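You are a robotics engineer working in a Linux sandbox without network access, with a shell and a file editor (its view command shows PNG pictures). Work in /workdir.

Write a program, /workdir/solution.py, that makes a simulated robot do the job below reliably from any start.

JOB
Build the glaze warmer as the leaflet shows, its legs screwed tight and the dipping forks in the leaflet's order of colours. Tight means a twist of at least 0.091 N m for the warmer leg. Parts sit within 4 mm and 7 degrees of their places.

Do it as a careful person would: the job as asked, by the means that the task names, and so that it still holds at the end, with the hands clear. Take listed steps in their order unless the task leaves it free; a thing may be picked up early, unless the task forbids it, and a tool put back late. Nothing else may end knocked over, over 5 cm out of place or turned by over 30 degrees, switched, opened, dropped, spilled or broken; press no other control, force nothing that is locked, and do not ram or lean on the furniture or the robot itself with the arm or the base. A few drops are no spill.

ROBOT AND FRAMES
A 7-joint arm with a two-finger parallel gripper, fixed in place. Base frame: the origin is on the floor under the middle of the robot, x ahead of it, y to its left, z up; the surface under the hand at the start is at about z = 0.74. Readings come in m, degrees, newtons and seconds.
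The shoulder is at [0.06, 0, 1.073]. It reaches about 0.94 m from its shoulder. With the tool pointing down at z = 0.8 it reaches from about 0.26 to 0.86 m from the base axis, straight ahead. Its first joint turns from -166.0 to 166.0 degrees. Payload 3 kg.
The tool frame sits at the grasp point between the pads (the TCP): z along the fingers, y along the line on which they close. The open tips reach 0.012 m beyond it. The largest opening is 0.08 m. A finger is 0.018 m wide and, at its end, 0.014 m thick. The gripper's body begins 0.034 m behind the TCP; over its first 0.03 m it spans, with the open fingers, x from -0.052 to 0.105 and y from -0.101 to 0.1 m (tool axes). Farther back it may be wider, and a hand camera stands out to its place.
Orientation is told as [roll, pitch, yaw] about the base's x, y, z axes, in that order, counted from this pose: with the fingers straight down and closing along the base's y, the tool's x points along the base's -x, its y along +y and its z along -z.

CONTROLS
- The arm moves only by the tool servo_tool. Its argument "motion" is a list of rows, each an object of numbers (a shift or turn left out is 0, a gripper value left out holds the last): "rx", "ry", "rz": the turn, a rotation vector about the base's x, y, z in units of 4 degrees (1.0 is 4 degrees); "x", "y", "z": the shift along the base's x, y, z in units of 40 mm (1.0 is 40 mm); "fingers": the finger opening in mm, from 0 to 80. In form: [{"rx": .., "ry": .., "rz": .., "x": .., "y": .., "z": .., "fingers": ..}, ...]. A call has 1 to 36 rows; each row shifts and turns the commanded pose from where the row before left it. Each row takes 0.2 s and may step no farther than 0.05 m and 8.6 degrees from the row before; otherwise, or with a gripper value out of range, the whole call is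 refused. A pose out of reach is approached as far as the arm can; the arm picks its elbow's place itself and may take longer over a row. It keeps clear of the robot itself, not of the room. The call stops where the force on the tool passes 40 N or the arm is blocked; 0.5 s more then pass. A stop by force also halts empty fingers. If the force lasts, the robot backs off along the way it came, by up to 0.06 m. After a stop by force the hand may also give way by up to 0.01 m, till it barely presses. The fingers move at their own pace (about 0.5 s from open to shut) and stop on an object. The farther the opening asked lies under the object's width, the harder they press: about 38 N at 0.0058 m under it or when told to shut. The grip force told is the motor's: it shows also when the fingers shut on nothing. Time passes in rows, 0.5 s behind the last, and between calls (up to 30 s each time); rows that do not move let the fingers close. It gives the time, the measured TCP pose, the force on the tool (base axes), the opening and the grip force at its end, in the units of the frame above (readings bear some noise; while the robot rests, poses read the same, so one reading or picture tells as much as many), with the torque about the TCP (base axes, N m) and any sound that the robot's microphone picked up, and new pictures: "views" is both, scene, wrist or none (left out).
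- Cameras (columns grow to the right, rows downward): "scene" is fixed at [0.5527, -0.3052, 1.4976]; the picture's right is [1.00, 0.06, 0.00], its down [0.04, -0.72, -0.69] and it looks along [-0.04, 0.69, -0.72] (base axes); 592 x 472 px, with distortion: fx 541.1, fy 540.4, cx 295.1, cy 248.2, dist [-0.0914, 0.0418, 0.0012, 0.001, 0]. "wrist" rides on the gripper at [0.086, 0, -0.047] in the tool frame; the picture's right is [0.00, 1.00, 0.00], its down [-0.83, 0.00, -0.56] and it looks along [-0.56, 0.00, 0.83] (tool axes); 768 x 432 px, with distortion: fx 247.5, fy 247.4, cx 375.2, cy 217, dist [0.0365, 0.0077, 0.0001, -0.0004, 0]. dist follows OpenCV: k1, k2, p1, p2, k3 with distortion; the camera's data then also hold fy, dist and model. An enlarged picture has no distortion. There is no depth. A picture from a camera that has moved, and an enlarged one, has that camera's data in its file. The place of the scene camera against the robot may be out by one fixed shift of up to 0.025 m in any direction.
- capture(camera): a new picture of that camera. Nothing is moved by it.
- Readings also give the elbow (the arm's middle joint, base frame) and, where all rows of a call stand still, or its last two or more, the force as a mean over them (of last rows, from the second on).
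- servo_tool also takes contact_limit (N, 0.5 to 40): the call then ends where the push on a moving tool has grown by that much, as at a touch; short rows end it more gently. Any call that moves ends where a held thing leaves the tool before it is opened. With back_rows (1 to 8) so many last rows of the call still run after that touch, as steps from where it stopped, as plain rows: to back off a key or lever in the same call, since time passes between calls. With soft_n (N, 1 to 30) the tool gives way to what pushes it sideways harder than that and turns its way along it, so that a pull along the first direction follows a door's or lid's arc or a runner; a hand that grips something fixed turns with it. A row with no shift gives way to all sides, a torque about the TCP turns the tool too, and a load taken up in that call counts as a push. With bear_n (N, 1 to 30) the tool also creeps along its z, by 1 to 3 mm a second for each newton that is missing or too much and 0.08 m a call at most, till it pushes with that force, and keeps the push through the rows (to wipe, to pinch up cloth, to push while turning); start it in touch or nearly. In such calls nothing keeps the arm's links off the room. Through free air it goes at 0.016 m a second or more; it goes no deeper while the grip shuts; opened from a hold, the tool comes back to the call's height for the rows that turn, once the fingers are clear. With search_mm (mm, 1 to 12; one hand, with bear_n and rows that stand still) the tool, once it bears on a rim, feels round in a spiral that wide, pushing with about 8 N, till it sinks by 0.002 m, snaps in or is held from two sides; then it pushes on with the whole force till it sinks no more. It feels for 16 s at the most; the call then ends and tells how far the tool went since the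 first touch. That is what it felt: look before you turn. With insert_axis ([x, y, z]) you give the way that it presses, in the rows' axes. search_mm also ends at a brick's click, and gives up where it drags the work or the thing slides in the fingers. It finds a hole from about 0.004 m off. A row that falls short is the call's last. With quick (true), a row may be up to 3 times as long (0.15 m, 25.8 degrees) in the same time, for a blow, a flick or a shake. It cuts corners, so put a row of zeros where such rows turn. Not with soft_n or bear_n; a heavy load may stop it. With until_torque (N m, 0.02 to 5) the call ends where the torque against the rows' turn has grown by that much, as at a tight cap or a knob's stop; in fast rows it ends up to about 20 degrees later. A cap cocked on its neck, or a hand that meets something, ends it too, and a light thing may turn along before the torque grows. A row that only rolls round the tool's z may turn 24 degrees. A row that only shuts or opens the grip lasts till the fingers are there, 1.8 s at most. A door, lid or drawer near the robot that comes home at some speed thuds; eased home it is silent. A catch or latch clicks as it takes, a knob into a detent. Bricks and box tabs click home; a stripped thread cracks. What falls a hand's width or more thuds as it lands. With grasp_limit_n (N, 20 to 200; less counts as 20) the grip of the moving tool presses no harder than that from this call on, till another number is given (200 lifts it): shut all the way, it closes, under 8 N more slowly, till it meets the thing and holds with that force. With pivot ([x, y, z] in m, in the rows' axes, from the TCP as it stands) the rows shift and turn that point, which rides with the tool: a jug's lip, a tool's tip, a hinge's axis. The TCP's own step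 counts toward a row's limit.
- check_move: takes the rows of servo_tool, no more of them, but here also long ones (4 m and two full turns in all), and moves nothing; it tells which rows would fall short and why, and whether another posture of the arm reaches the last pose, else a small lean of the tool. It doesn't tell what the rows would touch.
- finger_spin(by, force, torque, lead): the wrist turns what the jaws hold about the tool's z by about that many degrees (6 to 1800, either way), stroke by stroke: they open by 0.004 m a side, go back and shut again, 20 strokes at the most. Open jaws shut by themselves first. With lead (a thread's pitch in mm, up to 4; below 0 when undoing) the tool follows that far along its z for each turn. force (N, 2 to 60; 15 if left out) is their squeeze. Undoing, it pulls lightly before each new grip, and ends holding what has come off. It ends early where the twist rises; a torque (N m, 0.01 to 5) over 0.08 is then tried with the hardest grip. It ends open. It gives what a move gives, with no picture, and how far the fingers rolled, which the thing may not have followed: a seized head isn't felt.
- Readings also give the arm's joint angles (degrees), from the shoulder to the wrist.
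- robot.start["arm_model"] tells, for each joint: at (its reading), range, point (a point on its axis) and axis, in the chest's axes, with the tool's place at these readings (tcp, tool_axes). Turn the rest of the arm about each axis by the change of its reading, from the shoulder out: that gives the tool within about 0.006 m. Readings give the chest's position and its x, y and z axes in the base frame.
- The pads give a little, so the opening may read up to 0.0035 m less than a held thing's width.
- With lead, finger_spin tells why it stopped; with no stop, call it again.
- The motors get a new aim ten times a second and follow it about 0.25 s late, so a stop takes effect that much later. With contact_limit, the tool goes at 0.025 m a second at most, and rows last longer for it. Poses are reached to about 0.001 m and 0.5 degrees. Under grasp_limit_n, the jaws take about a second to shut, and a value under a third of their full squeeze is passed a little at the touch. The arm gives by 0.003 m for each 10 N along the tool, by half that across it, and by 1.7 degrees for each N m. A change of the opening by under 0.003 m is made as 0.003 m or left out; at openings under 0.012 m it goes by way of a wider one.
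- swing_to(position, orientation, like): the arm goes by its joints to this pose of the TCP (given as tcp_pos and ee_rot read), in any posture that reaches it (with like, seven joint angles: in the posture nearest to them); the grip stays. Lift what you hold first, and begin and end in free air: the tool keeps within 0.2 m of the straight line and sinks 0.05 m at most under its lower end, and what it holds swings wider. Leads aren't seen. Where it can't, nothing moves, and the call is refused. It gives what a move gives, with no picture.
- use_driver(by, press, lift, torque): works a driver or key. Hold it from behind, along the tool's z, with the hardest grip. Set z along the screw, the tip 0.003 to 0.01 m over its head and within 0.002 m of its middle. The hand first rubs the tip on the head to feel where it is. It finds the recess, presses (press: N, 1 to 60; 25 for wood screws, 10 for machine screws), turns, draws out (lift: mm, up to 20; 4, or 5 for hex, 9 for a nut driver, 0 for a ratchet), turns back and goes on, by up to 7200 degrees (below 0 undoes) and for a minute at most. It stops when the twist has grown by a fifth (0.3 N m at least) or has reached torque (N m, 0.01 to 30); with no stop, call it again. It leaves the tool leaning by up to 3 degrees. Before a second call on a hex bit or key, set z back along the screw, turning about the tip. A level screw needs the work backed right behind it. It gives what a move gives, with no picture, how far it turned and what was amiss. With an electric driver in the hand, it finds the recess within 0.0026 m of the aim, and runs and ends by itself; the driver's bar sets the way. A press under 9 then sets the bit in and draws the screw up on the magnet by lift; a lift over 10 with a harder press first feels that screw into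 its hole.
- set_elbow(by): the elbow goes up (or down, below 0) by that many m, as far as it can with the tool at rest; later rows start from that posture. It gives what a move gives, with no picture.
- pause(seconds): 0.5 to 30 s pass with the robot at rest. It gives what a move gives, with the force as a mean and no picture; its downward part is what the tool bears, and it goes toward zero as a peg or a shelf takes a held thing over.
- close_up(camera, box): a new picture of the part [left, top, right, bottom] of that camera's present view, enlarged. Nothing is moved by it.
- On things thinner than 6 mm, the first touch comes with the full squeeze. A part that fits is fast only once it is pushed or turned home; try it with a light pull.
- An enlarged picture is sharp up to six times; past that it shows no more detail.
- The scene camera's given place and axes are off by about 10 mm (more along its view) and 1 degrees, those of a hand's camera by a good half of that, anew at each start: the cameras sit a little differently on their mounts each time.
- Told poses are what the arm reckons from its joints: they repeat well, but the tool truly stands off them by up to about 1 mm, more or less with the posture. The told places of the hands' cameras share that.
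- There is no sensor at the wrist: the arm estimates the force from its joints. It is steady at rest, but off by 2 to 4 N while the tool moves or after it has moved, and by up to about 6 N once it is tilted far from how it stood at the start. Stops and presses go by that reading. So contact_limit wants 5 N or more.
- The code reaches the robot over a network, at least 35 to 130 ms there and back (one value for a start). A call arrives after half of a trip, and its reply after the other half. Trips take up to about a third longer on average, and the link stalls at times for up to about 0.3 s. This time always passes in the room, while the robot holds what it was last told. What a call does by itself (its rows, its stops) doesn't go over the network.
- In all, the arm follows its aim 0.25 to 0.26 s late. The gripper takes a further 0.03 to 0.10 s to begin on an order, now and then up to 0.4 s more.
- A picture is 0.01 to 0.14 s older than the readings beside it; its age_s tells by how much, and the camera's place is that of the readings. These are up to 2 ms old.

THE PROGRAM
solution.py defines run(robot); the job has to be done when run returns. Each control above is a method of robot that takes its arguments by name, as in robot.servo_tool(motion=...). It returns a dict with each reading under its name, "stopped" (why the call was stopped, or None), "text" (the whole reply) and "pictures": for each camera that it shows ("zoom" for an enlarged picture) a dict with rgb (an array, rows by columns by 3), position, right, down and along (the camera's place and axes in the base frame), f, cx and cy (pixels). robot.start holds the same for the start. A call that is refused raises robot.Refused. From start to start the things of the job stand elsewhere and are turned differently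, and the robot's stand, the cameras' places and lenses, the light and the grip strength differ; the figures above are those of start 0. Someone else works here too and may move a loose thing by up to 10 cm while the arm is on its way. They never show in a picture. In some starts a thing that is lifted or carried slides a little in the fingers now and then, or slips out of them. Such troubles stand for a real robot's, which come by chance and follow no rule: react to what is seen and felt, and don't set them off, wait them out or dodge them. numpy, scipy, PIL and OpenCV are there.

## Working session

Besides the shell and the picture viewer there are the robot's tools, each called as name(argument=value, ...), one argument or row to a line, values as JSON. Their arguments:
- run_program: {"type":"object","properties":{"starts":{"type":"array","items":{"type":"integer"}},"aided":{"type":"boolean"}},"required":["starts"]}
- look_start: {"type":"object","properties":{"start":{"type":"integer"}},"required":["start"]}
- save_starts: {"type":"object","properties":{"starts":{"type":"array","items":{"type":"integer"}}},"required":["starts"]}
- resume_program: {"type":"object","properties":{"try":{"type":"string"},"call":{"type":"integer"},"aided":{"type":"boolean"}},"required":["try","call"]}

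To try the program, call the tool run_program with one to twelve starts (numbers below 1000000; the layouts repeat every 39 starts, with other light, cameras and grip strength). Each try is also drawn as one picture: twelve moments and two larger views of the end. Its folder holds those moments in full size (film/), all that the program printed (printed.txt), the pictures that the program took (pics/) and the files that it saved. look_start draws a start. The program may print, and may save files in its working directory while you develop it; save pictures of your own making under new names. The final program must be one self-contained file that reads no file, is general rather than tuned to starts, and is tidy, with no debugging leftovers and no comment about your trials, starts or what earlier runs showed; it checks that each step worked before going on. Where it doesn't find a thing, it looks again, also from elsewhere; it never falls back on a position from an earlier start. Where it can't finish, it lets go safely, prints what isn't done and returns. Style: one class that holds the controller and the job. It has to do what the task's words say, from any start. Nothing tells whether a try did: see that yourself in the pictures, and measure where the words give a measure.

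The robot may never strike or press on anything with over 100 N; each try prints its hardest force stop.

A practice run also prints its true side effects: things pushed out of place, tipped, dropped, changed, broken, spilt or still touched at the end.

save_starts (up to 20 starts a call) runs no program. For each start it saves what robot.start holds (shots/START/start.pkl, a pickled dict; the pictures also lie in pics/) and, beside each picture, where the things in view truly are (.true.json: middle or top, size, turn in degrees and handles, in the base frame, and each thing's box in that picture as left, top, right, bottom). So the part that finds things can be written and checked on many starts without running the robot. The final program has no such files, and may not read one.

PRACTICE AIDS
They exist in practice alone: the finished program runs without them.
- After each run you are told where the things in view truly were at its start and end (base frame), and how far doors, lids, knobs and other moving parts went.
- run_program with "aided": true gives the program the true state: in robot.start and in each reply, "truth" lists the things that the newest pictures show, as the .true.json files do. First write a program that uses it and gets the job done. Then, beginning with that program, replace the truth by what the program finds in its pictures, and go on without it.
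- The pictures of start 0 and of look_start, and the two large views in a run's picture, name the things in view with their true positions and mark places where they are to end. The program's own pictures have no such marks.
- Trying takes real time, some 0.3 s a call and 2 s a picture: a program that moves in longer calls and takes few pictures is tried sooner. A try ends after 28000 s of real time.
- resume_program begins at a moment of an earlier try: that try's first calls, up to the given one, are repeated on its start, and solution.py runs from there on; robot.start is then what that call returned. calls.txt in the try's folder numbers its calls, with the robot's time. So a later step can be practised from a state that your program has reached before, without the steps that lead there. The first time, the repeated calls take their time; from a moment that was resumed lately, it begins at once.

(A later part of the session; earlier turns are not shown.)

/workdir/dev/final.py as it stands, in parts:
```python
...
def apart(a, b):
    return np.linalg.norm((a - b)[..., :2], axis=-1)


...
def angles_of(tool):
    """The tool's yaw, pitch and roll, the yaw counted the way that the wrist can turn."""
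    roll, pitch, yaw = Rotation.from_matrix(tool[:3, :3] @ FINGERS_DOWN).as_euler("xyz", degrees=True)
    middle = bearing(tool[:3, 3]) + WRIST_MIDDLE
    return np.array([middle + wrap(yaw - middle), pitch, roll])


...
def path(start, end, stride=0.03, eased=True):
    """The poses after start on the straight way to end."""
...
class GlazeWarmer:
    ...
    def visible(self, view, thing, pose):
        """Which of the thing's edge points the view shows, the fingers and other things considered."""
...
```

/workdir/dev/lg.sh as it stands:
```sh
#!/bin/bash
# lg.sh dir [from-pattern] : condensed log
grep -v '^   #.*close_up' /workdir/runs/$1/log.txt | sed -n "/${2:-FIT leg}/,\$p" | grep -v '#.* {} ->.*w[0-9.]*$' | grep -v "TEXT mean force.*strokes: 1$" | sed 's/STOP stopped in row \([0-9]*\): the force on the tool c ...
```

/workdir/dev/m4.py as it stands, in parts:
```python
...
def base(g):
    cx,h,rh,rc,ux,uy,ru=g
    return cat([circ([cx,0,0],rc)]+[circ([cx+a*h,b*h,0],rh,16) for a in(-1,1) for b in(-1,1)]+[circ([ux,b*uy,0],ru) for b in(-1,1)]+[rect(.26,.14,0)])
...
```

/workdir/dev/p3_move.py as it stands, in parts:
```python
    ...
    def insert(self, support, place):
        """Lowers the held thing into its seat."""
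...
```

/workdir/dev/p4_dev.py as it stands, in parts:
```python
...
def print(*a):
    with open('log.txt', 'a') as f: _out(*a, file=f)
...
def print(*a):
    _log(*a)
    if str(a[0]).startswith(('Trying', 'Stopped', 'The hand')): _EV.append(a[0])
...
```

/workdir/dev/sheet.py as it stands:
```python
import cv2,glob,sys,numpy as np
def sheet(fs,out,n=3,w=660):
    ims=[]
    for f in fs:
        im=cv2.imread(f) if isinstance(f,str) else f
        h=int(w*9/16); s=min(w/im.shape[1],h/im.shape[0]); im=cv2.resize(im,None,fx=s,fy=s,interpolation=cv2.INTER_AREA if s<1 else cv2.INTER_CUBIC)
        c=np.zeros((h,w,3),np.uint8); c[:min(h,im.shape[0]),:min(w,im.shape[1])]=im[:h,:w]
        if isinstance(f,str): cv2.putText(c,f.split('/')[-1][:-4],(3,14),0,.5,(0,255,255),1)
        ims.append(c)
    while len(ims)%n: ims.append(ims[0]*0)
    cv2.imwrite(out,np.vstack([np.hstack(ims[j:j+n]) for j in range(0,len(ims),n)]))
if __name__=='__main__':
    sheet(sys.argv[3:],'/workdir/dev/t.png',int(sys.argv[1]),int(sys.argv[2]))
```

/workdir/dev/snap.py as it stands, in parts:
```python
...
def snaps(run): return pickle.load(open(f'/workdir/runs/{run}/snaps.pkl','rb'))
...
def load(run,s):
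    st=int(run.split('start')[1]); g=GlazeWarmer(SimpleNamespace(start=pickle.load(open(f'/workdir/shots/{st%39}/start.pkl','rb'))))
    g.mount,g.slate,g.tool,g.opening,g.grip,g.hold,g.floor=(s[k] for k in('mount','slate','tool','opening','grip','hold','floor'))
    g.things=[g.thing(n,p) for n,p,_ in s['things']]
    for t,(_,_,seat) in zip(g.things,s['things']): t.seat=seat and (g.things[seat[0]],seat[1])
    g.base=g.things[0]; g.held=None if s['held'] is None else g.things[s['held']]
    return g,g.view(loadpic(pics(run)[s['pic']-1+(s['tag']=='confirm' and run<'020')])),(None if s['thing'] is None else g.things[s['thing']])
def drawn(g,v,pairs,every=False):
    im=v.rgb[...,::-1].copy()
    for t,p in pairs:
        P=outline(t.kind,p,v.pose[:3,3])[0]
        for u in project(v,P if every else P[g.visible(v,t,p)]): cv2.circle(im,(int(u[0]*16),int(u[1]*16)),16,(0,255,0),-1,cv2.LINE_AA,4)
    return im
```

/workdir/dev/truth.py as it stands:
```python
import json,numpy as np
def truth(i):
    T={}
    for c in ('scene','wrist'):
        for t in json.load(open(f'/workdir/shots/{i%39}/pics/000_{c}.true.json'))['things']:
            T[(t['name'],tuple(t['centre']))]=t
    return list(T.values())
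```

```bash
cd /workdir; sed -n 291,600p dev/p3_move.py; cat dev/p4_dev.py; cat dev/snap.py
```

```text
        self.move(at_level(tool, thing.pose[2, 3] + kind.top + 0.022))
        if self.feel_to(tool, 8, 0.004):
            self.things = [other for other in self.things if other.seat or other.name not in PARTS]
            self.lose(thing, "could not be reached for something in the way")
        self.set_fingers(0)
        if not max(MM, held.width - 0.004) < self.opening < held.width + 0.004:
            self.lose(thing, "was missed by the fingers")
        self.held, self.hold, self.grip = thing, held, np.linalg.inv(held.shut)
        self.grip[[0, 2], 3] += local(self.tool, tool[:3, 3])[[0, 2]]
        self.follow(path(self.tool, shifted(self.tool, 0.012 * UP), 0.004))
        self.move(self.route(self.over(seat))[0])
        self.see_grip(self.close_up(self.reach_of_held()))
        if local(thing.pose, self.tool[:3, 3])[2] - held.shut[2, 3] > kind.slack * MM:
            raise RuntimeError(f"the {thing.name} slid too far in the fingers")
        return True

    def over(self, seat):
        """The tool's pose that holds the held thing a little over the mouth of this seat."""
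        return shifted(seat @ np.linalg.inv(self.grip), (self.held.kind.entry * MM + 0.016) * UP)

    def reach_of_held(self):
        """Points that span the held thing, also if it has slid."""
        points = carry(self.held.pose, self.held.kind.points)
        return np.vstack([points, points - self.held.kind.slack * MM * UP])

    def see_grip(self, view):
        """Measures how the held thing sits in the fingers, be it slid or tipped."""
        def best(pose, *ranges):
            held = np.linalg.inv(pads) @ pose
            return self.best_of([view], thing, pose, [
                shifted(pads @ frame([x * MM, y * MM, 0], turn(0, tip)) @ held, -sunk * MM * UP)
                for x, y, sunk, tip in product(*ranges)], 0.5 * MM)

        thing, kind, pads = self.held, self.held.kind, self.tool @ frame(PAD_MIDDLE * UP)
        across = [0] if kind.slim else steps(-2, 2, 1)
        slid = best(thing.pose, across, steps(-3, 3, 0.75), steps(-4, kind.top / MM - kind.tips, 0.8), [0])
        tipped = best(slid, across, [0], steps(-6, 6, 0.8), steps(-15, 15, 1.5))
        fits = []
        for pose, play, doubt in ((thing.pose, 0.3, 0), (slid, 0.3, 0.02), (tipped, 2, 0.12 if kind.slim else 0.04)):
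            spread = (0.7 if kind.slim else 1.5, 1.0, 1.5, play, play if kind.slim else 3, 0 if kind.round else 2)
            pose, share = self.refine([view], thing, pose, spread, pads)
            fits.append((share - doubt, pose))
        share, thing.pose = max(fits, key=lambda fit: fit[0])
        self.grip = np.linalg.inv(self.tool) @ thing.pose
        return share

    def see_support(self, view, support, place):
        """Measures where the thing stands that takes a part at this place, if the view shows enough of it."""
        if self.visible(view, support, support.pose).sum() < 30:
            return support.pose
        pivot, pose = frame(carry(support.pose, place[:3, 3])), support.pose
        spread = (1.5, 1.5, 0.7, 0.2, 0.2, 0 if support.kind.round else 0.5)
        for _ in range(2):
            pose, share = self.refine([view], support, pose, spread, pivot, windows=(2.5, 1.5, 1.0, 0.7, 0.5))
            if share > 0.7:
                self.shift(support, levelled(pose, support.pose[2, 3]))
                return pose
            pose = self.settle([view], support, support.pose, 0.005)[0]
        raise RuntimeError(f"the {support.name} is not where it was")

    def shift(self, thing, pose):
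        """Notes a thing's new pose, and that of all that sits on it."""
        change, thing.pose = pose @ np.linalg.inv(thing.pose), pose
        for other in self.things:
            if other.seat and other.seat[0] is thing:
                self.shift(other, change @ other.pose)

    def line_up(self, support, place):
        """Brings the held thing over its seat, and gives the tool's pose that seats it."""
        thing, seat = self.held, support.pose @ place
        self.travel(self.over(seat))
        for _ in range(4):
            mouth = seat[:3, 3] + thing.kind.entry * MM * UP + 0.03 * circle(8)
            view = self.close_up(np.vstack([self.reach_of_held(), mouth]))
            self.see_grip(view)
            seat = self.see_support(view, support, place) @ place
            goal = self.over(levelled(seat, seat[2, 3]))
            if thing.kind.slim and np.linalg.norm(angles_of(goal)[1:]) < 1.5:
                plumb = frame(goal[:3, 3], tool_axes(angles_of(goal)[0]))
                goal = shifted(plumb, ((goal - plumb) @ self.grip)[:3, 3])
            askew = np.linalg.norm(angles_of(goal) - angles_of(self.tool))
            if askew < 0.8 and apart(goal[:3, 3], self.tool[:3, 3]) < 0.002:
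                break
            self.move(goal)
        return shifted(self.tool, seat[:3, 3] - thing.pose[:3, 3])

    def let_go(self, thing):
        self.held = None
        self.set_fingers(jaws(self.hold, 3))
        self.move(at_level(self.tool, thing.pose[2, 3] + thing.kind.top + 0.04))

    def set_down(self, pose):
        thing = self.held
        self.insert(self.ground, pose)
        self.let_go(thing)
        thing.pose = levelled(thing.pose, pose[2, 3])

    def free_hand(self):
        """Puts back what is held, else lowers it till it rests, and draws the hand back."""
        try:
            if self.held:
                self.set_down(self.held.home)
        except (RuntimeError, self.robot.Refused):
            if self.held:
                self.feel_to(shifted(self.tool, (self.board - self.held.pose[2, 3]) * UP), 6, 0.004)
        self.held = None
        self.set_fingers(min(0.08, self.opening + 0.008))
        self.move(at_level(self.tool, max(self.tool[2, 3], self.board + 0.2)))

    def insert(self, support, place):
        """Lowers the held thing into its seat."""
        entry = self.held.kind.entry * MM
        short = min(0.002, entry / 2)
        for _ in range(4):
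            goal = self.line_up(support, place)
            if not self.feel_to(shifted(goal, (entry + 0.003) * UP), 7, 0.004):
                self.feel_to(shifted(goal, -0.002 * UP), 7, 0.0015)
            if self.tool[2, 3] > goal[2, 3] + short:
                self.follow([self.tool] * 2, bear_n=8, search_mm=3, insert_axis=[0, 0, -1])
            if self.tool[2, 3] < goal[2, 3] + short:
                return
        raise RuntimeError(f"the {self.held.name} did not go into its seat")

    def free_sweep(self, leg, seat):
        """The tool's pose from which to turn a leg at this seat, and the angle of a stroke."""
        place = carry(seat, grasps(leg.kind, 0)[0].shut[:3, 3])
        yaws, points = bearing(place) + np.arange(-70, 171, 10), self.obstacles(but=leg)
        free = [self.clearance(frame(place, tool_axes(yaw)), 0.026, points) > 0.004 for yaw in yaws]
        sweeps = [(yaws[last], 10 * (last - first)) for last in range(len(yaws))
                  for first in range(max(0, last - 15), last) if all(free[first:last + 1])]
        if not sweeps:
            raise RuntimeError("there is no room to turn the leg")
        start, stroke = max(sweeps, key=lambda sweep: (sweep[1], -abs(sweep[0] - angles_of(self.tool)[0])))
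        return frame(place, tool_axes(start)), stroke

    def screw_tight(self, leg):
        """Turns a leg that stands in its hole, stroke by stroke, till it is tight."""
        start, stroke = self.free_sweep(leg, leg.pose)
        if np.linalg.norm(start[:3, 3] - self.tool[:3, 3]) > 0.006 or lean_of(self.tool @ frame(0, FINGERS_DOWN)) > 1.5:
            self.set_fingers(0.026)
            self.travel(shifted(start, 0.045 * UP))
            if self.feel_to(shifted(start, 0.002 * UP), 8, 0.004):
                raise RuntimeError("the fingers met something on their way to the leg")
        for turned in range(0, 360 * (THREAD_TURNS + 2), stroke):
            torque = TIGHT * (1.5 if turned < 360 * (THREAD_TURNS + 1) else 1.15)
            stopped = self.note(self.robot.finger_spin(by=stroke, force=15, torque=torque, lead=THREAD_PITCH))
            if stopped:
                leg.tight = "torque" in stopped
                break
            self.move(frame(self.tool[:3, 3], start[:3, :3]))
        self.let_go(leg)
        if not leg.tight:
            raise RuntimeError("the leg did not come tight")

    def bring_near(self, thing):
        """Moves a thing that is too far out or too hemmed in to an open place."""
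        spot = self.free_spot(thing)
        plan = spot is not None and (self.plan(thing, spot, (0, 10, 15, 20, 25, 30))
                                     or self.plan(thing, spot, (0, 5, 10, 15, 20, 25, 30), pinches))
        if not plan:
            raise RuntimeError(f"the {thing.name} can't be reached")
        if self.take(thing, plan[0], spot @ plan[1]):
            self.set_down(spot @ plan[1])

    # ---- The job ----

    def put_in(self, name, support, place):
        """Takes a loose part of that name and sets it at that place of the support."""
        thing = min((thing for thing in self.named(name) if not thing.seat),
                    key=lambda thing: apart(thing.pose[:3, 3], self.middle))
        loosed = shifted(place, thing.kind.drop * MM * UP)
        plan = self.plan(thing, support.pose @ loosed, (0,) if thing.kind.slim else (0, 5, 10, 15))
        if not plan:
            return self.bring_near(thing)
        held, turned = plan
        if name == "leg":
            start, _ = self.free_sweep(thing, support.pose @ place)
            turned = frame([0, 0, 0], (np.linalg.inv(support.pose) @ start @ np.linalg.inv(held.shut))[:3, :3])
        if self.take(thing, held, support.pose @ loosed @ turned):
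            self.insert(support, loosed @ turned)
            self.held, thing.pose, thing.seat = None, support.pose @ place, (support, place)
            if name != "leg":
                self.let_go(thing)

    def fit(self, name, support, place):
        """Works till a part of that name is seen to sit at that place of the support."""
        troubles = []
        for _ in range(16):
            try:
                if troubles and troubles[-1]:
                    self.free_hand()
                    self.track_base()
                    troubles.append(None)
                self.survey()
                thing = next((thing for thing in self.named(name) if thing.seat and thing.seat[1] is place), None)
                if thing is None:
                    self.put_in(name, support, place)
                elif name == "leg" and not thing.tight:
                    self.screw_tight(thing)
                else:
                    return self.confirm(thing)
            except (RuntimeError, self.robot.Refused) as trouble:
                troubles.append(trouble)
                if sum(map(bool, troubles)) > 5:
                    raise
                print(f"Trying again, as {trouble}.")
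        raise RuntimeError(f"the {name} is not in its place")

    def confirm(self, thing):
        """Checks that the part sits in its seat, from more sides if the first view leaves a doubt."""
        kind, seen = thing.kind, None
        for aside in (None, 0, 70, -70):
            if aside is not None:
                self.look_at(thing.pose[:3, 3], 0.16 + kind.top, self.outward + aside)
            view = self.close_up(carry(thing.pose, kind.cloud))
            for pose in (thing.pose, None):
                pose = self.settle([view], thing, thing.pose, 0.01)[0] if pose is None else pose
                pose, share = self.refine([view], thing, pose, (2, 2, 1, 2, 2, 0 if kind.round else 3),
                                          windows=(3, 2, 1.2, 0.7, 0.5))
                if share > 0.65:
                    if misfit(kind, pose, thing.pose) < 0.004:
                        return
                    seen = pose
        if thing.tight:
            raise RuntimeError("the leg does not stand true")
        if seen is None:
            self.lose(thing, "is not seen in its seat")
        thing.pose, thing.seat = seen, None
        raise RuntimeError(f"the {thing.name} sits askew")

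    def steps(self):
        """The leaflet's steps: each part, what takes it, and its place on that."""
        rack = local(self.base.pose, self.named("leg rack")[0].pose[:3, 3])[:2] / MM
        steps = [("leg", "base", x, y, -6) for x, y in sorted(LEG_HOLES, key=lambda hole: -apart(hole, rack))]
        steps += [("holder", "base", 0, 0, -RECESS), ("tealight", "holder", 0, 0, HOLDER_FLOOR),
                  ("screen", "holder", 0, 0, RECESS), ("plate", "base", 0, 0, PLATE_TOP)]
        steps += [("cup", "base", x, y, -RECESS) for x, y in CUP_HOLES]
        steps += [("pot", "plate", 0, 0, -14), ("lid", "pot", 0, 0, 44)]
        steps += [(colour + " fork", "plate", x, y, -55) for colour, (x, y) in zip(self.fork_order, FORK_HOLES)]
        return [(name, support, frame(MM * np.array(place, float))) for name, support, *place in steps]

    def build(self):
        left = ["all of the job"]
        try:
            self.find_base()
            self.read_leaflet()
            self.survey()
            self.note_racks()
            steps = self.steps()
            for index, (name, support, place) in enumerate(steps):
                left = [step[0] for step in steps[index:]]
                self.fit(name, self.named(support)[0], place)
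            left = ["the last check"]
            self.look_at(self.middle + 0.08 * UP, 0.24, self.outward + 90)
            for name, support, place in steps:
                if name not in ("leg", "holder", "tealight", "screen"):
                    self.fit(name, self.named(support)[0], place)
            print("The glaze warmer is built.")
        except (RuntimeError, self.robot.Refused) as trouble:
            print(f"Stopped, as {trouble}. Not done: {', '.join(left)}.")
        try:
            self.free_hand()
        except (RuntimeError, self.robot.Refused) as trouble:
            print(f"The hand could not be drawn back, as {trouble}.")



def run(robot):
    GlazeWarmer(robot).build()


# ==== development hooks ====
import time as _time, os as _os, pickle as _pickle, traceback as _tb
np.set_printoptions(suppress=True, precision=2, linewidth=200)
_T0 = _time.time()
_out = print
def print(*a):
    with open('log.txt', 'a') as f: _out(*a, file=f)
def _p(pose): return f"{np.round(pose[:3,3]*1000,1)} yaw {yaw_of(pose):.1f} lean {lean_of(pose):.1f}"
class _Spy:
    def __init__(s, robot): s.r = robot; s.start = robot.start; s.Refused = robot.Refused; s.n = 0; s.pics = 0
    def __getattr__(s, name):
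        f = getattr(s.r, name)
        def call(**kw):
            r = f(**kw); s.n += 1; s.pics += name in ('capture', 'close_up')
            k = {a: b for a, b in kw.items() if a != 'motion'}
            if 'tcp_pos' in r:
                print(f"   #{s.n} t{r['clock']:.0f} {name} {len(kw.get('motion', []))} {k} -> {np.array(r['tcp_pos'])*1000} {r['ee_rot']} F{r['force']} T{r['torque']} w{r['gripper_width']*1000:.1f}" + (f" STOP {r['stopped']}" if r['stopped'] else ''))
                if name != 'servo_tool' or 'search_mm' in kw or 'sound' in r['text'].lower():
                    print('      TEXT', ' | '.join(l for l in r['text'].splitlines() if not l.startswith(('clock','tcp_pos','ee_rot','force:','torque:','gripper_w','finger_force','joint','elbow','chest','truth'))))
            else: print(f"   #{s.n} {name} {k}")
            return r
        return call
def _hook(name, before=None, after=None):
    f = getattr(GlazeWarmer, name)
    def g(self, *a, **k):
        if before:
            t = before(self, *a, **k)
            if t: print(t)
        r = f(self, *a, **k)
        if after: print(after(self, r, *a, **k))
        return r
    setattr(GlazeWarmer, name, g)
def _draw(self, view, pairs, tag):
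    im = view.rgb[..., ::-1].copy()
    for thing, pose in pairs:
        pts = outline(thing.kind, pose, view.pose[:3, 3])[0][self.visible(view, thing, pose)]
        for u in project(view, pts): cv2.circle(im, (int(u[0]*16), int(u[1]*16)), 16, (0, 255, 0), -1, cv2.LINE_AA, 4)
    cv2.imwrite(f"o{self.robot.n:03d}_{tag}.jpg", im)
_SN = []
def _snap(s, tag, thing):
    ix = lambda t: next((i for i, o in enumerate(s.things) if o is t), None)
    _SN.append(dict(tag=tag, call=s.robot.n, pic=s.robot.pics, mount=s.mount, slate=s.slate, tool=s.tool, opening=s.opening, thing=ix(thing), held=ix(s.held), grip=s.grip, hold=s.hold,
                    things=[(t.name, t.pose.copy(), t.seat and (ix(t.seat[0]), t.seat[1])) for t in s.things], floor=getattr(s, 'floor', None)))
    _pickle.dump(_SN, open('snaps.pkl', 'wb'))
def _sup(s, r, view, support, place):
    _draw(s, view, [(s.held, s.held.pose), (support, r)], s.held.name.replace(' ', '_'))
    return f"  support {support.name} n {s.visible(view, support, r).sum()} share {s.refine([view], support, r, (.1,.1,.1,0,0,0), windows=(.5,))[1]:.2f} shift {(carry(r, place[:3,3])-carry(s._old, place[:3,3]))*1000} dyaw {wrap(yaw_of(r)-yaw_of(s._old)):.2f}; held-seat {(s.held.pose[:3,3]-carry(r, place[:3,3]))*1000} lean {lean_of(s.held.pose):.2f}"
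_EV = []
def _ev(s, t):
    _EV.append(f"#{s.robot.n} {t}"); return '!!' + t
_hook('calibrate', after=lambda s, r, v: f"CAL {r} mount {s.mount[:3,3]*1000} {Rotation.from_matrix(s.mount[:3,:3]).as_rotvec(degrees=True)} base {_p(s.base.pose)} slate {s.slate}")
_hook('read_leaflet', after=lambda s, r: f"ORDER {s.fork_order} {_p(s.named('leaflet')[0].pose)}")
_hook('note_racks', after=lambda s, r: 'SURVEY ' + '; '.join(f"{t.name} {np.round(t.pose[:2,3]*1000)}" for t in s.things))
_hook('detect', before=lambda s, v, n, c: s.floor is not None and (_snap(s, 'detect', None) or ''), after=lambda s, r, v, n, c: f"  detect {n} {[_p(p) for p in r]}")
_hook('fit', before=lambda s, n, *a: f"FIT {n} real {_time.time()-_T0:.0f}s")
_hook('plan', after=lambda s, r, t, seat, *l: f"  plan {t.name} " + (f"pick {angles_of(t.pose@r[0].reach)} put {angles_of(seat@r[1]@r[0].shut)} w {r[0].width}" if r else 'None'))
_hook('take', before=lambda s, t, g, seat: f"  take {t.name} at {_p(t.pose)}", after=lambda s, r, t, g, seat: f"  took {r}")
_hook('lose', before=lambda s, t, how: _ev(s, f"{t.name} {how} (lift {(t.pose[2,3]-t.home[2,3])*1000:.0f} way {apart(t.pose[:3,3],t.home[:3,3])*1000:.0f})"))
_hook('bring_near', before=lambda s, t: f"!!bring_near {t.name} from {_p(t.pose)}")
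_hook('track_base', before=lambda s: f"!!track_base from {_p(s.base.pose)}", after=lambda s, r: f"!!base {_p(s.base.pose)}")
def _g0(s, v): _snap(s, 'grip', s.held); s._g = s.grip.copy(); return ''
def _g1(s, r, v):
    d = (s.grip[:3,3] - s._g[:3,3]) * 1000; a = np.degrees(Rotation.from_matrix(s.grip[:3,:3] @ s._g[:3,:3].T).as_rotvec()); t = s.held
    if np.abs(d).max() > 3.2 or r < 0.7 or np.abs(a).max() > 2.5:
        _draw(s, v, [(t, t.pose)], 'slid'); print(_ev(s, f"{t.name} slid {np.round(d)} {np.round(a)} sh{r:.2f} lift {(t.pose[2,3]-t.home[2,3])*1000:.0f} way {apart(t.pose[:3,3],t.home[:3,3])*1000:.0f}"))
    return f"  grip share {r:.2f} {s.grip[:3,3]*1000} axis {np.degrees(s.grip[:2,2])}"
_hook('see_grip', before=_g0, after=_g1)
_hook('see_support', before=lambda s, v, sup, pl: setattr(s, '_old', sup.pose) or '', after=_sup)
_hook('line_up', after=lambda s, r, *a: f"  goal {r[:3,3]*1000}")
_refine = GlazeWarmer.refine
def _r(s, views, t, pose, spread, pivot=None, windows=(1.5, 1.0, 0.7, 0.5)):
    r = _refine(s, views, t, pose, spread, pivot, windows)
    if spread[:5] == (2, 2, 1, 2, 2):
        _snap(s, 'confirm', t); print(f"  CONFIRM {t.name} share {r[1]:.2f} off {(r[0][:3,3]-t.pose[:3,3])*1000} lean {lean_of(r[0]):.1f} dyaw {wrap(yaw_of(r[0])-yaw_of(t.pose)):.1f} misfit {misfit(t.kind, r[0], t.pose)*1000:.1f}")
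        if r[1] <= .65 or misfit(t.kind, r[0], t.pose) >= .004: _draw(s, views[0], [(t, r[0])], 'doubt'); _ev(s, f"doubt {t.name} {r[1]:.2f} {misfit(t.kind, r[0], t.pose)*1000:.0f}")
    return r
GlazeWarmer.refine = _r
_settle = GlazeWarmer.settle
def _s(self, views, thing, pose, within, depths=(0,)):
    if any(thing is t for t in self.things) and thing.name != 'base': _snap(self, 'settle', thing)
    r = _settle(self, views, thing, pose, within, depths)
    if any(thing is t for t in self.things) and thing.name != 'base': print(f"  settle {thing.name} share {r[1]:.2f} shift {(r[0][:3,3]-pose[:3,3])*1000}")
    return r
GlazeWarmer.settle = _s
_follow = GlazeWarmer.follow
def _f(s, poses, opening=None, **o):
    if 'search_mm' in o: _ev(s, 'search ' + s.held.name)
    return _follow(s, poses, opening, **o)
GlazeWarmer.follow = _f
_log = print
def print(*a):
    _log(*a)
    if str(a[0]).startswith(('Trying', 'Stopped', 'The hand')): _EV.append(a[0])
_run = run
def run(robot):
    try: _run(_Spy(robot))
    except Exception as e: print(_tb.format_exc()[-1500:]); _out('EXC', repr(e))
    robot.capture(camera='wrist'); robot.capture(camera='scene')
    print(f"END real {_time.time()-_T0:.0f}s"); _out(' | '.join(_EV)[:900]); print('EVENTS', ' | '.join(_EV))
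import sys,pickle,glob,time
exec(open('/workdir/dev/final.py').read())
from vis0 import loadpic
from sheet import sheet
from truth import truth
np.set_printoptions(suppress=True,precision=2,linewidth=200)
def snaps(run): return pickle.load(open(f'/workdir/runs/{run}/snaps.pkl','rb'))
def pics(run): return sorted(glob.glob(f'/workdir/runs/{run}/pics/*.png'),key=lambda f:int(f.split('/')[-1].split('_')[0]))[2:]
def load(run,s):
    st=int(run.split('start')[1]); g=GlazeWarmer(SimpleNamespace(start=pickle.load(open(f'/workdir/shots/{st%39}/start.pkl','rb'))))
    g.mount,g.slate,g.tool,g.opening,g.grip,g.hold,g.floor=(s[k] for k in('mount','slate','tool','opening','grip','hold','floor'))
    g.things=[g.thing(n,p) for n,p,_ in s['things']]
    for t,(_,_,seat) in zip(g.things,s['things']): t.seat=seat and (g.things[seat[0]],seat[1])
    g.base=g.things[0]; g.held=None if s['held'] is None else g.things[s['held']]
    return g,g.view(loadpic(pics(run)[s['pic']-1+(s['tag']=='confirm' and run<'020')])),(None if s['thing'] is None else g.things[s['thing']])
def drawn(g,v,pairs,every=False):
    im=v.rgb[...,::-1].copy()
    for t,p in pairs:
        P=outline(t.kind,p,v.pose[:3,3])[0]
        for u in project(v,P if every else P[g.visible(v,t,p)]): cv2.circle(im,(int(u[0]*16),int(u[1]*16)),16,(0,255,0),-1,cv2.LINE_AA,4)
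    return im
```

```bash
cd /workdir; for r in 021_start27 021_start19; do echo == $r; grep -n "EVENTS" runs/$r/log.txt | cut -c1-1200; grep -n "support base\|Trying\|!!" runs/$r/log.txt | cut -c1-220 | tail -32; done
```

```text
== 021_start27
571:EVENTS Trying again, as the base is not where it was. | #238 cup slid [ 4. -0. -1.] [1. 0. 0.] sh0.96 lift 25 way 3 | Trying again, as the base is not where it was. | Trying again, as the base is not where it was. | Trying again, as the base is not where it was. | #327 cup slipped out of the fingers (lift 33 way 71) | Trying again, as the cup slipped out of the fingers. | Stopped, as the base is not where it was. Not done: cup, cup, pot, lid, blue fork, green fork, yellow fork, pink fork.
60:  support base n 152 share 1.00 shift [ 0.37  0.3  -0.08] dyaw 0.01; held-seat [-0.16  1.21 19.  ] lean 0.35
108:  support base n 105 share 1.00 shift [-0.2  -0.32 -0.02] dyaw -0.08; held-seat [-0.22  0.67 18.45] lean 0.21
156:  support base n 98 share 1.00 shift [-0.1  -0.81 -0.27] dyaw 0.26; held-seat [-0.5   1.68 18.4 ] lean 0.05
204:  support base n 84 share 1.00 shift [-0.55  0.1  -0.59] dyaw 0.03; held-seat [ 0.11  0.14 19.62] lean 0.53
252:  support base n 49 share 1.00 shift [-0.7  -1.32  0.09] dyaw 0.09; held-seat [ 0.66  1.85 22.76] lean 0.13
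262:!!bring_near tealight from [364.1 774.5 747. ] yaw 0.0 lean 0.0
358:  support base n 0 share 0.00 shift [0. 0. 0.] dyaw 0.00; held-seat [ 0.    0.02 27.33] lean 0.19
383:Trying again, as the base is not where it was.
386:!!cup slid [ 4. -0. -1.] [1. 0. 0.] sh0.96 lift 25 way 3
400:!!track_base from [493.7 456.3 765.3] yaw -44.5 lean 0.0
404:!!base [493.7 456.6 765.3] yaw -44.4 lean 0.0
421:Trying again, as the base is not where it was.
437:!!track_base from [493.7 456.6 765.3] yaw -44.4 lean 0.0
441:!!base [493.8 456.5 765.3] yaw -44.3 lean 0.0
458:Trying again, as the base is not where it was.
474:!!track_base from [493.8 456.5 765.3] yaw -44.3 lean 0.0
478:!!base [493.5 456.2 765.3] yaw -44.4 lean 0.0
495:  support base n 48 share 0.71 shift [-0.35 -0.09 -0.22] dyaw -0.18; held-seat [ 1.11 -2.44 23.51] lean 0.31
499:Trying again, as the base is not where it was.
511:!!track_base from [493.6 456.4 765.3] yaw -44.5 lean 0.0
515:!!base [493.6 456.4 765.3] yaw -44.3 lean 0.0
530:!!cup slipped out of the fingers (lift 33 way 71)
531:Trying again, as the cup slipped out of the fingers.
534:!!track_base from [493.6 456.4 765.3] yaw -44.3 lean 0.0
538:!!base [493.7 456.3 765.3] yaw -44.4 lean 0.0
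571:EVENTS Trying again, as the base is not where it was. | #238 cup slid [ 4. -0. -1.] [1. 0. 0.] sh0.96 lift 25 way 3 | Trying again, as the base is not where it was. | Trying again, as the base is not where it was. | 
== 021_start19
687:EVENTS Trying again, as the base is not where it was. | Trying again, as the base is not where it was. | Trying again, as the base is not where it was.
58:  support base n 150 share 1.00 shift [-0.45  0.13  0.16] dyaw -0.03; held-seat [ 0.54 -0.15 17.97] lean 0.35
106:  support base n 93 share 1.00 shift [ 0.16 -0.4   0.25] dyaw 0.05; held-seat [-0.24 -0.17 18.36] lean 0.18
154:  support base n 102 share 1.00 shift [ 0.11 -0.38  0.16] dyaw 0.05; held-seat [ 0.22 -0.11 19.  ] lean 0.62
202:  support base n 90 share 1.00 shift [-0.33  0.1   0.36] dyaw 0.01; held-seat [ 0.3  -0.63 18.17] lean 0.17
250:  support base n 44 share 1.00 shift [ 0.6  -0.36 -0.06] dyaw -0.11; held-seat [ 1.28  0.78 22.43] lean 0.13
328:  support base n 3 share 0.00 shift [0. 0. 0.] dyaw 0.00; held-seat [ 0.07  0.27 27.01] lean 0.02
353:Trying again, as the base is not where it was.
365:!!track_base from [460.8 422.8 765.5] yaw -44.8 lean 0.0
369:!!base [460.9 422.  765.5] yaw -44.6 lean 0.0
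386:Trying again, as the base is not where it was.
402:!!track_base from [460.9 422.  765.5] yaw -44.6 lean 0.0
406:!!base [460.8 422.2 765.5] yaw -44.6 lean 0.0
423:Trying again, as the base is not where it was.
435:!!track_base from [460.8 422.2 765.5] yaw -44.6 lean 0.0
439:!!base [460.8 422.1 765.5] yaw -44.6 lean 0.0
456:  support base n 91 share 0.79 shift [0.18 0.11 0.22] dyaw -0.04; held-seat [ 0.63 -0.18 22.56] lean 0.48
482:  support base n 36 share 1.00 shift [-0.06 -0.15  0.03] dyaw 0.10; held-seat [ 0.67  0.47 22.95] lean 0.39
687:EVENTS Trying again, as the base is not where it was. | Trying again, as the base is not where it was. | Trying again, as the base is not where it was.
```

```bash
cd /workdir; cat > dev/s1.py <<'E'
import sys; sys.path.insert(0,'/workdir/dev')
from snap import *
ims=[]
for run,calls in (('021_start27',range(225,330)),('021_start19',range(205,290))):
    for s in snaps(run):
        if s['tag']=='grip' and s['things'][s['thing']][0]=='cup':
            g,v,t=load(run,s)
            if apart(t.pose[:3,3],g.base.pose[:3,3])>0.17: continue
            ims.append(drawn(g,v,[(g.base,g.base.pose),(t,t.pose)])); print(run,s['call'],angles_of(g.tool),g.visible(v,g.base,g.base.pose).sum())
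for i,im in enumerate(ims[:8]): cv2.imwrite(f'/tmp/a{i}.png',im)
print(len(ims))
E
python3 dev/s1.py; python3 dev/sheet.py 2 768 /tmp/a0.png /tmp/a3.png /tmp/a6.png /tmp/a7.png
```

```text
021_start27 236 [-54.3   4.7  -0.2] 30
021_start27 259 [-54.3   5.2  -0.3] 37
021_start27 282 [-54.3   4.7  -0.1] 31
021_start27 305 [-54.3   5.4  -0.3] 43
021_start27 307 [-54.8   5.7   0. ] 39
021_start27 344 [-54.2   4.7   0.1] 30
021_start19 218 [-34.5   9.9  -0.1] 86
021_start19 239 [-34.   10.1   0.5] 86
021_start19 262 [-34.2  10.    0.2] 89
021_start19 283 [-34.3  10.1   0.2] 90
021_start19 299 [-4.7  9.8  0.1] 37
11
```

View /workdir/dev/t.png

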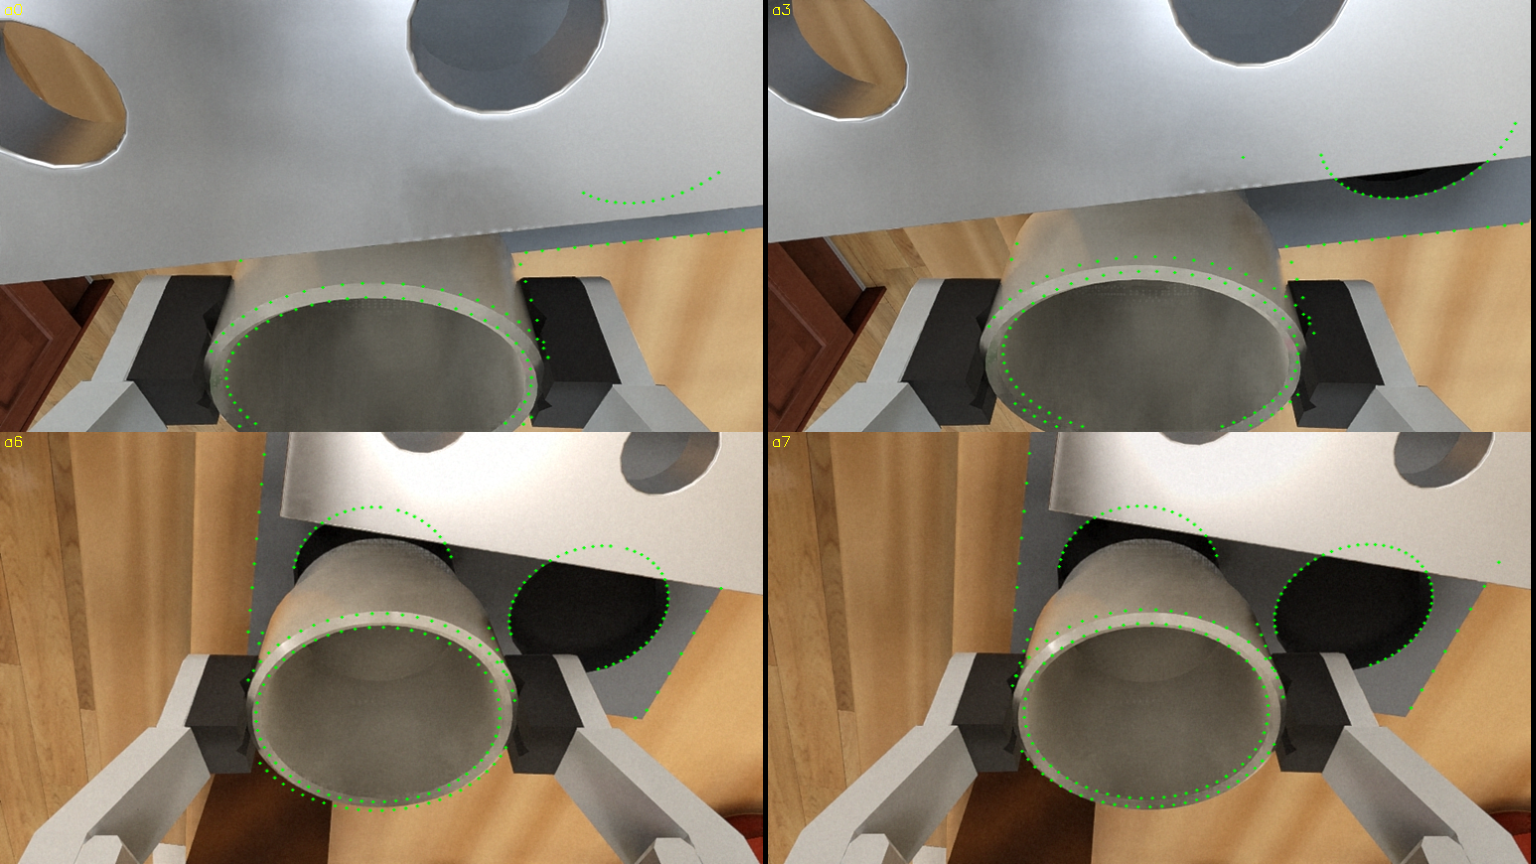

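```bash
cd /workdir; dev/lg.sh 021_start16 "FIT lid" 190 | head -50; echo; dev/lg.sh 021_start21 "FIT holder" 190 | head -50
```

```text
FIT lid real 617s
 plan lid pick [210. 0. 0.] put [54.79 0. 0. ] w 0.015
 take lid at [450.5 541.5 748.1] yaw 0.0 lean 0.0
 settle lid share 0.98 shift [-0.49 -1.41 0.81]
 #272 t808 sv 7 {'cl': 8} -> [449.4 540.4 775.5] [0.0, -0.1, -150.1] F[0.8, 0.4, 1.5] w24.6 TOUCH7
!!lid could not be reached for something in the way (lift 0 way 0)
Trying again, as the lid could not be reached for something in the way.
!!track_base from [387.3 425.3 765. ] yaw -44.9 lean 0.0
!!base [387. 424.2 765. ] yaw -45.0 lean 0.0
 detect blue fork []
 detect green fork []
 detect yellow fork []
 detect pink fork []
 detect lid ['[450. 541.1 748.4] yaw 0.0 lean 0.0']
 detect blue fork []
 detect green fork []
 detect yellow fork []
 detect pink fork []
 detect blue fork []
 detect green fork ['[529.5 202.7 755.8] yaw 0.0 lean 0.0']
 detect yellow fork []
 detect pink fork []
 detect blue fork ['[594. 140.9 756.3] yaw 0.0 lean 0.0']
 detect yellow fork ['[625.9 108.9 756.1] yaw 0.0 lean 0.0']
 detect pink fork ['[562.3 173.1 756.2] yaw 0.0 lean 0.0']
 plan lid pick [210. 0. 0.] put [54.69 0. 0. ] w 0.015
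 take lid at [450. 541.1 748.4] yaw 0.0 lean 0.0
 settle lid share 0.98 shift [-0.09 -1.19 0.54]
 #296 t873 sv 7 {'cl': 8} -> [449.9 540.1 776.1] [0.1, -0.1, -149.8] F[0.2, 1.2, 1.2] w25.3
 grip share 0.96 [-0.29 -0.68 26.47] axis [0.07 0.16]
 took True
 grip share 0.95 [ 1.44 2.02 27.11] axis [ 0.04 -0.11]
 support pot n 94 share 0.97 shift [0.92 2.15 0.44] dyaw 0.55; held-seat [-4.41 -2.13 21.32] lean 0.04
 grip share 0.95 [ 1.36 1.86 27.05] axis [ 0.05 -0.16]
 support pot n 104 share 0.97 shift [0.2 0.1 0.42] dyaw 0.12; held-seat [ 0.05 -0.12 21.9 ] lean 0.08
 goal [388.85 426.32 887.5 ]
 #305 t888 sv 4 {'cl': 7} -> [389.1 426. 896.5] [-0.1, 0.0, 55.0] F[0.0, 1.6, 1.5] w15.2
 #306 t890 sv 8 {'cl': 7} -> [389.2 426.1 887.4] [-0.1, 0.0, 55.0] F[-0.5, 0.7, 6.5] w15.2
 CONFIRM lid share 0.93 off [0.16 0.28 0.09] lean 0.1 dyaw 0.0 misfit 0.3
FIT blue fork real 690s
 plan blue fork pick [-0. 0. 0.] put [44.69 0. 0. ] w 0.013800000000000002
 take blue fork at [594. 140.9 756.3] yaw 0.0 lean 0.0
 settle blue fork share 0.98 shift [ 1.27 -0.17 -0.52]
 #313 t900 sv 10 {'cl': 8} -> [596.1 140.8 847.6] [0.0, 0.0, 0.1] F[1.8, 1.7, 2.2] w24.2
 grip share 0.98 [ 0.48 1.26 90.72] axis [-0.08 0.19]
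 took True
 grip share 1.00 [-0.43 1.77 90.66] axis [-0.12 0.09]
 support plate n 113 share 1.00 shift [1.63 1.56 0.19] dyaw 0.05; held-seat [-1.24 0.11 70.73] lean 0.21
 goal [413.24 338.59 865.87]
 #320 t910 sv 4 {'cl': 7} -> [413.3 338.4 924. ] [0.2, -0.1, 44.4] F[1.9, 0.5, 1.7] w12.8

FIT holder real 426s
 plan holder pick [-20. 0. 0.] put [44.58 0. 0. ] w 0.045
 take holder at [452.9 466.1 747.8] yaw 0.0 lean 0.0
 settle holder share 0.98 shift [ 0.98 0.74 -0.07]
 #149 t612 sv 6 {'cl': 8} -> [453.2 466.9 768.1] [0.0, 0.1, -19.8] F[1.7, -0.4, 0.1] w55.3
 #152 t617 sv 4 {} -> [453.1 466.7 871.2] [0.3, -0.1, -19.8] F[1.8, -1.2, -0.3] w0.0 STOP stopped in row 4: the held thing left the tool; the commanded pose is now the measured one
!!holder slipped out of the fingers (lift 103 way 0)
Trying again, as the holder slipped out of the fingers.
!!track_base from [530.5 351.8 764.2] yaw -45.4 lean 0.0
!!base [530.5 352.4 764.2] yaw -45.4 lean 0.0
 detect holder ['[455. 472.2 746.9] yaw 0.0 lean 0.0']
 plan holder pick [10. 0. 0.] put [44.64 0. 0. ] w 0.045
 take holder at [455. 472.2 746.9] yaw 0.0 lean 0.0
 settle holder share 0.06 shift [ 5.3 10.97 -0.1 ]
!!holder is not where it was (lift 0 way 0)
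Trying again, as the holder is not where it was.
!!track_base from [530.5 352.4 764.2] yaw -45.4 lean 0.0
!!base [530.5 352.6 764.2] yaw -45.4 lean 0.0
 detect holder ['[418.6 515.7 746.9] yaw 0.0 lean 0.0']
 plan holder pick [60. 0. 0.] put [44.63 0. 0. ] w 0.045
 take holder at [418.6 515.7 746.9] yaw 0.0 lean 0.0
 settle holder share 0.99 shift [-0.65 -0.39 0.36]
 #172 t650 sv 5 {'cl': 8} -> [418.1 515.1 767.7] [-0.2, 0.0, 60.1] F[1.0, -1.3, 0.9] w55.1
 grip share 0.97 [-0.63 -0.51 20.16] axis [0.38 0.03]
 took True
 grip share 0.98 [-0.78 -0.32 20.21] axis [0.32 0.11]
 support base n 42 share 0.98 shift [-0.64 0.32 0.09] dyaw 0.00; held-seat [ 0.1 0.3 22.76] lean 0.08
 goal [529.2 352.7 777.54]
 #179 t661 sv 4 {'cl': 7} -> [529.3 352.4 787.8] [0.1, 0.5, 44.5] F[1.3, -0.9, -0.6] w44.1
 #180 t663 sv 9 {'cl': 7} -> [529.9 353.4 778.2] [0.0, 0.2, 44.5] F[0.2, -1.3, 0.3] w44.1 TOUCH9
 CONFIRM holder share 0.97 off [ 0.3 -0.06 -0.55] lean 0.1 dyaw -0.0 misfit 0.7
FIT tealight real 477s
 plan tealight pick [120. 0. 0.] put [44.63 0. 0. ] w 0.038
 take tealight at [245.6 550.5 748.9] yaw 0.0 lean 0.0
 settle tealight share 1.00 shift [-0.74 -0.97 -1.58]
 #188 t673 sv 5 {'cl': 8} -> [246.6 550.5 766.3] [0.2, -0.2, 119.9] F[0.7, 0.9, 1.4] w48.1
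 grip share 0.95 [-0.59 -0. 18.2 ] axis [-0.51 0.24]
 took True
 grip share 1.00 [-1.92 -0.43 18.64] axis [-0.18 0.22]
 support holder n 74 share 0.99 shift [ 0.24 -0.05 0.11] dyaw 0.00; held-seat [ 1.2 1.7 22.23] lean 0.47
 goal [528.3 351.7 787.97]
 #195 t685 sv 4 {'cl': 7} -> [527.8 351.9 796.7] [0.0, -0.5, 44.7] F[1.9, -0.2, 0.4] w36.2
 #196 t687 sv 8 {'cl': 7} -> [528.8 351.9 789. ] [0.0, -0.5, 44.7] F[1.4, 0.4, 1.1] w36.2 TOUCH8
 CONFIRM tealight share 1.00 off [-0.35 -0.37 -0.84] lean 0.1 dyaw 0.0 misfit 1.0
FIT screen real 497s
 plan screen pick [60. 0. 0.] put [44.63 0. 0. ] w 0.054
 take screen at [340.4 580.1 747.6] yaw 0.0 lean 0.0
 settle screen share 1.00 shift [-0.43 -0.58 0.54]
 #204 t696 sv 7 {'cl': 8} -> [339.1 578.9 774.7] [0.0, 0.0, 60.0] F[1.2, -0.7, 2.1] w64.3
 grip share 0.99 [-0.71 -0.43 26.95] axis [ 0.07 -0.06]
```

```bash
cd /workdir; for r in 020_start5 020_start9 021_start20; do echo == $r; ls runs/$r | grep -v '^o[0-9]' | tr '\n' ' '; ls runs/$r/pics | tail -3; grep "EVENTS" runs/$r/log.txt | cut -c1-700; done; python3 dev/sheet.py 3 592 $(for r in 020_start5 020_start9 021_start20; do ls runs/$r/pics/*scene.png | tail -1; done) $(for r in 020_start5 020_start9 021_start20; do ls runs/$r/pics/*wrist.png | tail -1; done)
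```

```text
== 020_start5
calls.txt film film.png log.txt pics printed.txt snaps.pkl solution.py 271_wrist.png
272_scene.json
272_scene.png
EVENTS #95 leg slipped out of the fingers (lift 92 way 1) | Trying again, as the leg slipped out of the fingers. | #132 leg is not where it was (lift 0 way 0) | Trying again, as the leg is not where it was. | #153 leg is not where it was (lift 0 way 0) | Trying again, as the leg is not where it was. | #174 leg is not where it was (lift 0 way 0) | Trying again, as the leg is not where it was. | Trying again, as not found: leg. | #230 leg is not where it was (lift 0 way 0) | Stopped, as the leg is not where it was. Not done: leg, leg, holder, tealight, screen, plate, cup, cup, pot, lid, blue fork, green fork, yellow fork, pink fork.
== 020_start9
calls.txt film film.png log.txt pics printed.txt snaps.pkl solution.py 388_wrist.png
389_scene.json
389_scene.png
EVENTS #149 leg slipped out of the fingers (lift 26 way 326) | Trying again, as the leg slipped out of the fingers. | Trying again, as not found: leg. | #222 search leg | #228 search leg | #234 search leg | #238 search leg | Trying again, as the leg did not go into its seat. | #261 search leg | #267 search leg | #271 search leg | #275 search leg | Trying again, as the leg did not go into its seat. | #300 search leg | #306 search leg | #312 search leg | #318 search leg | Trying again, as the leg did not go into its seat. | #320 leg slipped out of the fingers (lift 25 way 201) | #335 leg is not where it was (lift 0 way 0) | Stopped, as the leg is not where it was. Not done: leg, leg, holder, t
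== 021_start20
calls.txt film film.png log.txt pics printed.txt snaps.pkl solution.py 157_wrist.png
158_scene.json
158_scene.png
EVENTS #35 leg slipped out of the fingers (lift 22 way 213) | Trying again, as the leg slipped out of the fingers. | #44 leg is not where it was (lift 0 way 0) | Trying again, as the leg is not where it was. | #65 leg is not where it was (lift 0 way 0) | Trying again, as the leg is not where it was. | #86 leg is not where it was (lift 0 way 0) | Trying again, as the leg is not where it was. | #107 leg is not where it was (lift 0 way 0) | Trying again, as the leg is not where it was. | #128 leg is not where it was (lift 0 way 0) | Stopped, as the leg is not where it was. Not done: leg, leg, leg, leg, holder, tealight, screen, plate, cup, cup, pot, lid, blue fork, green fork, yellow fork, pink
```

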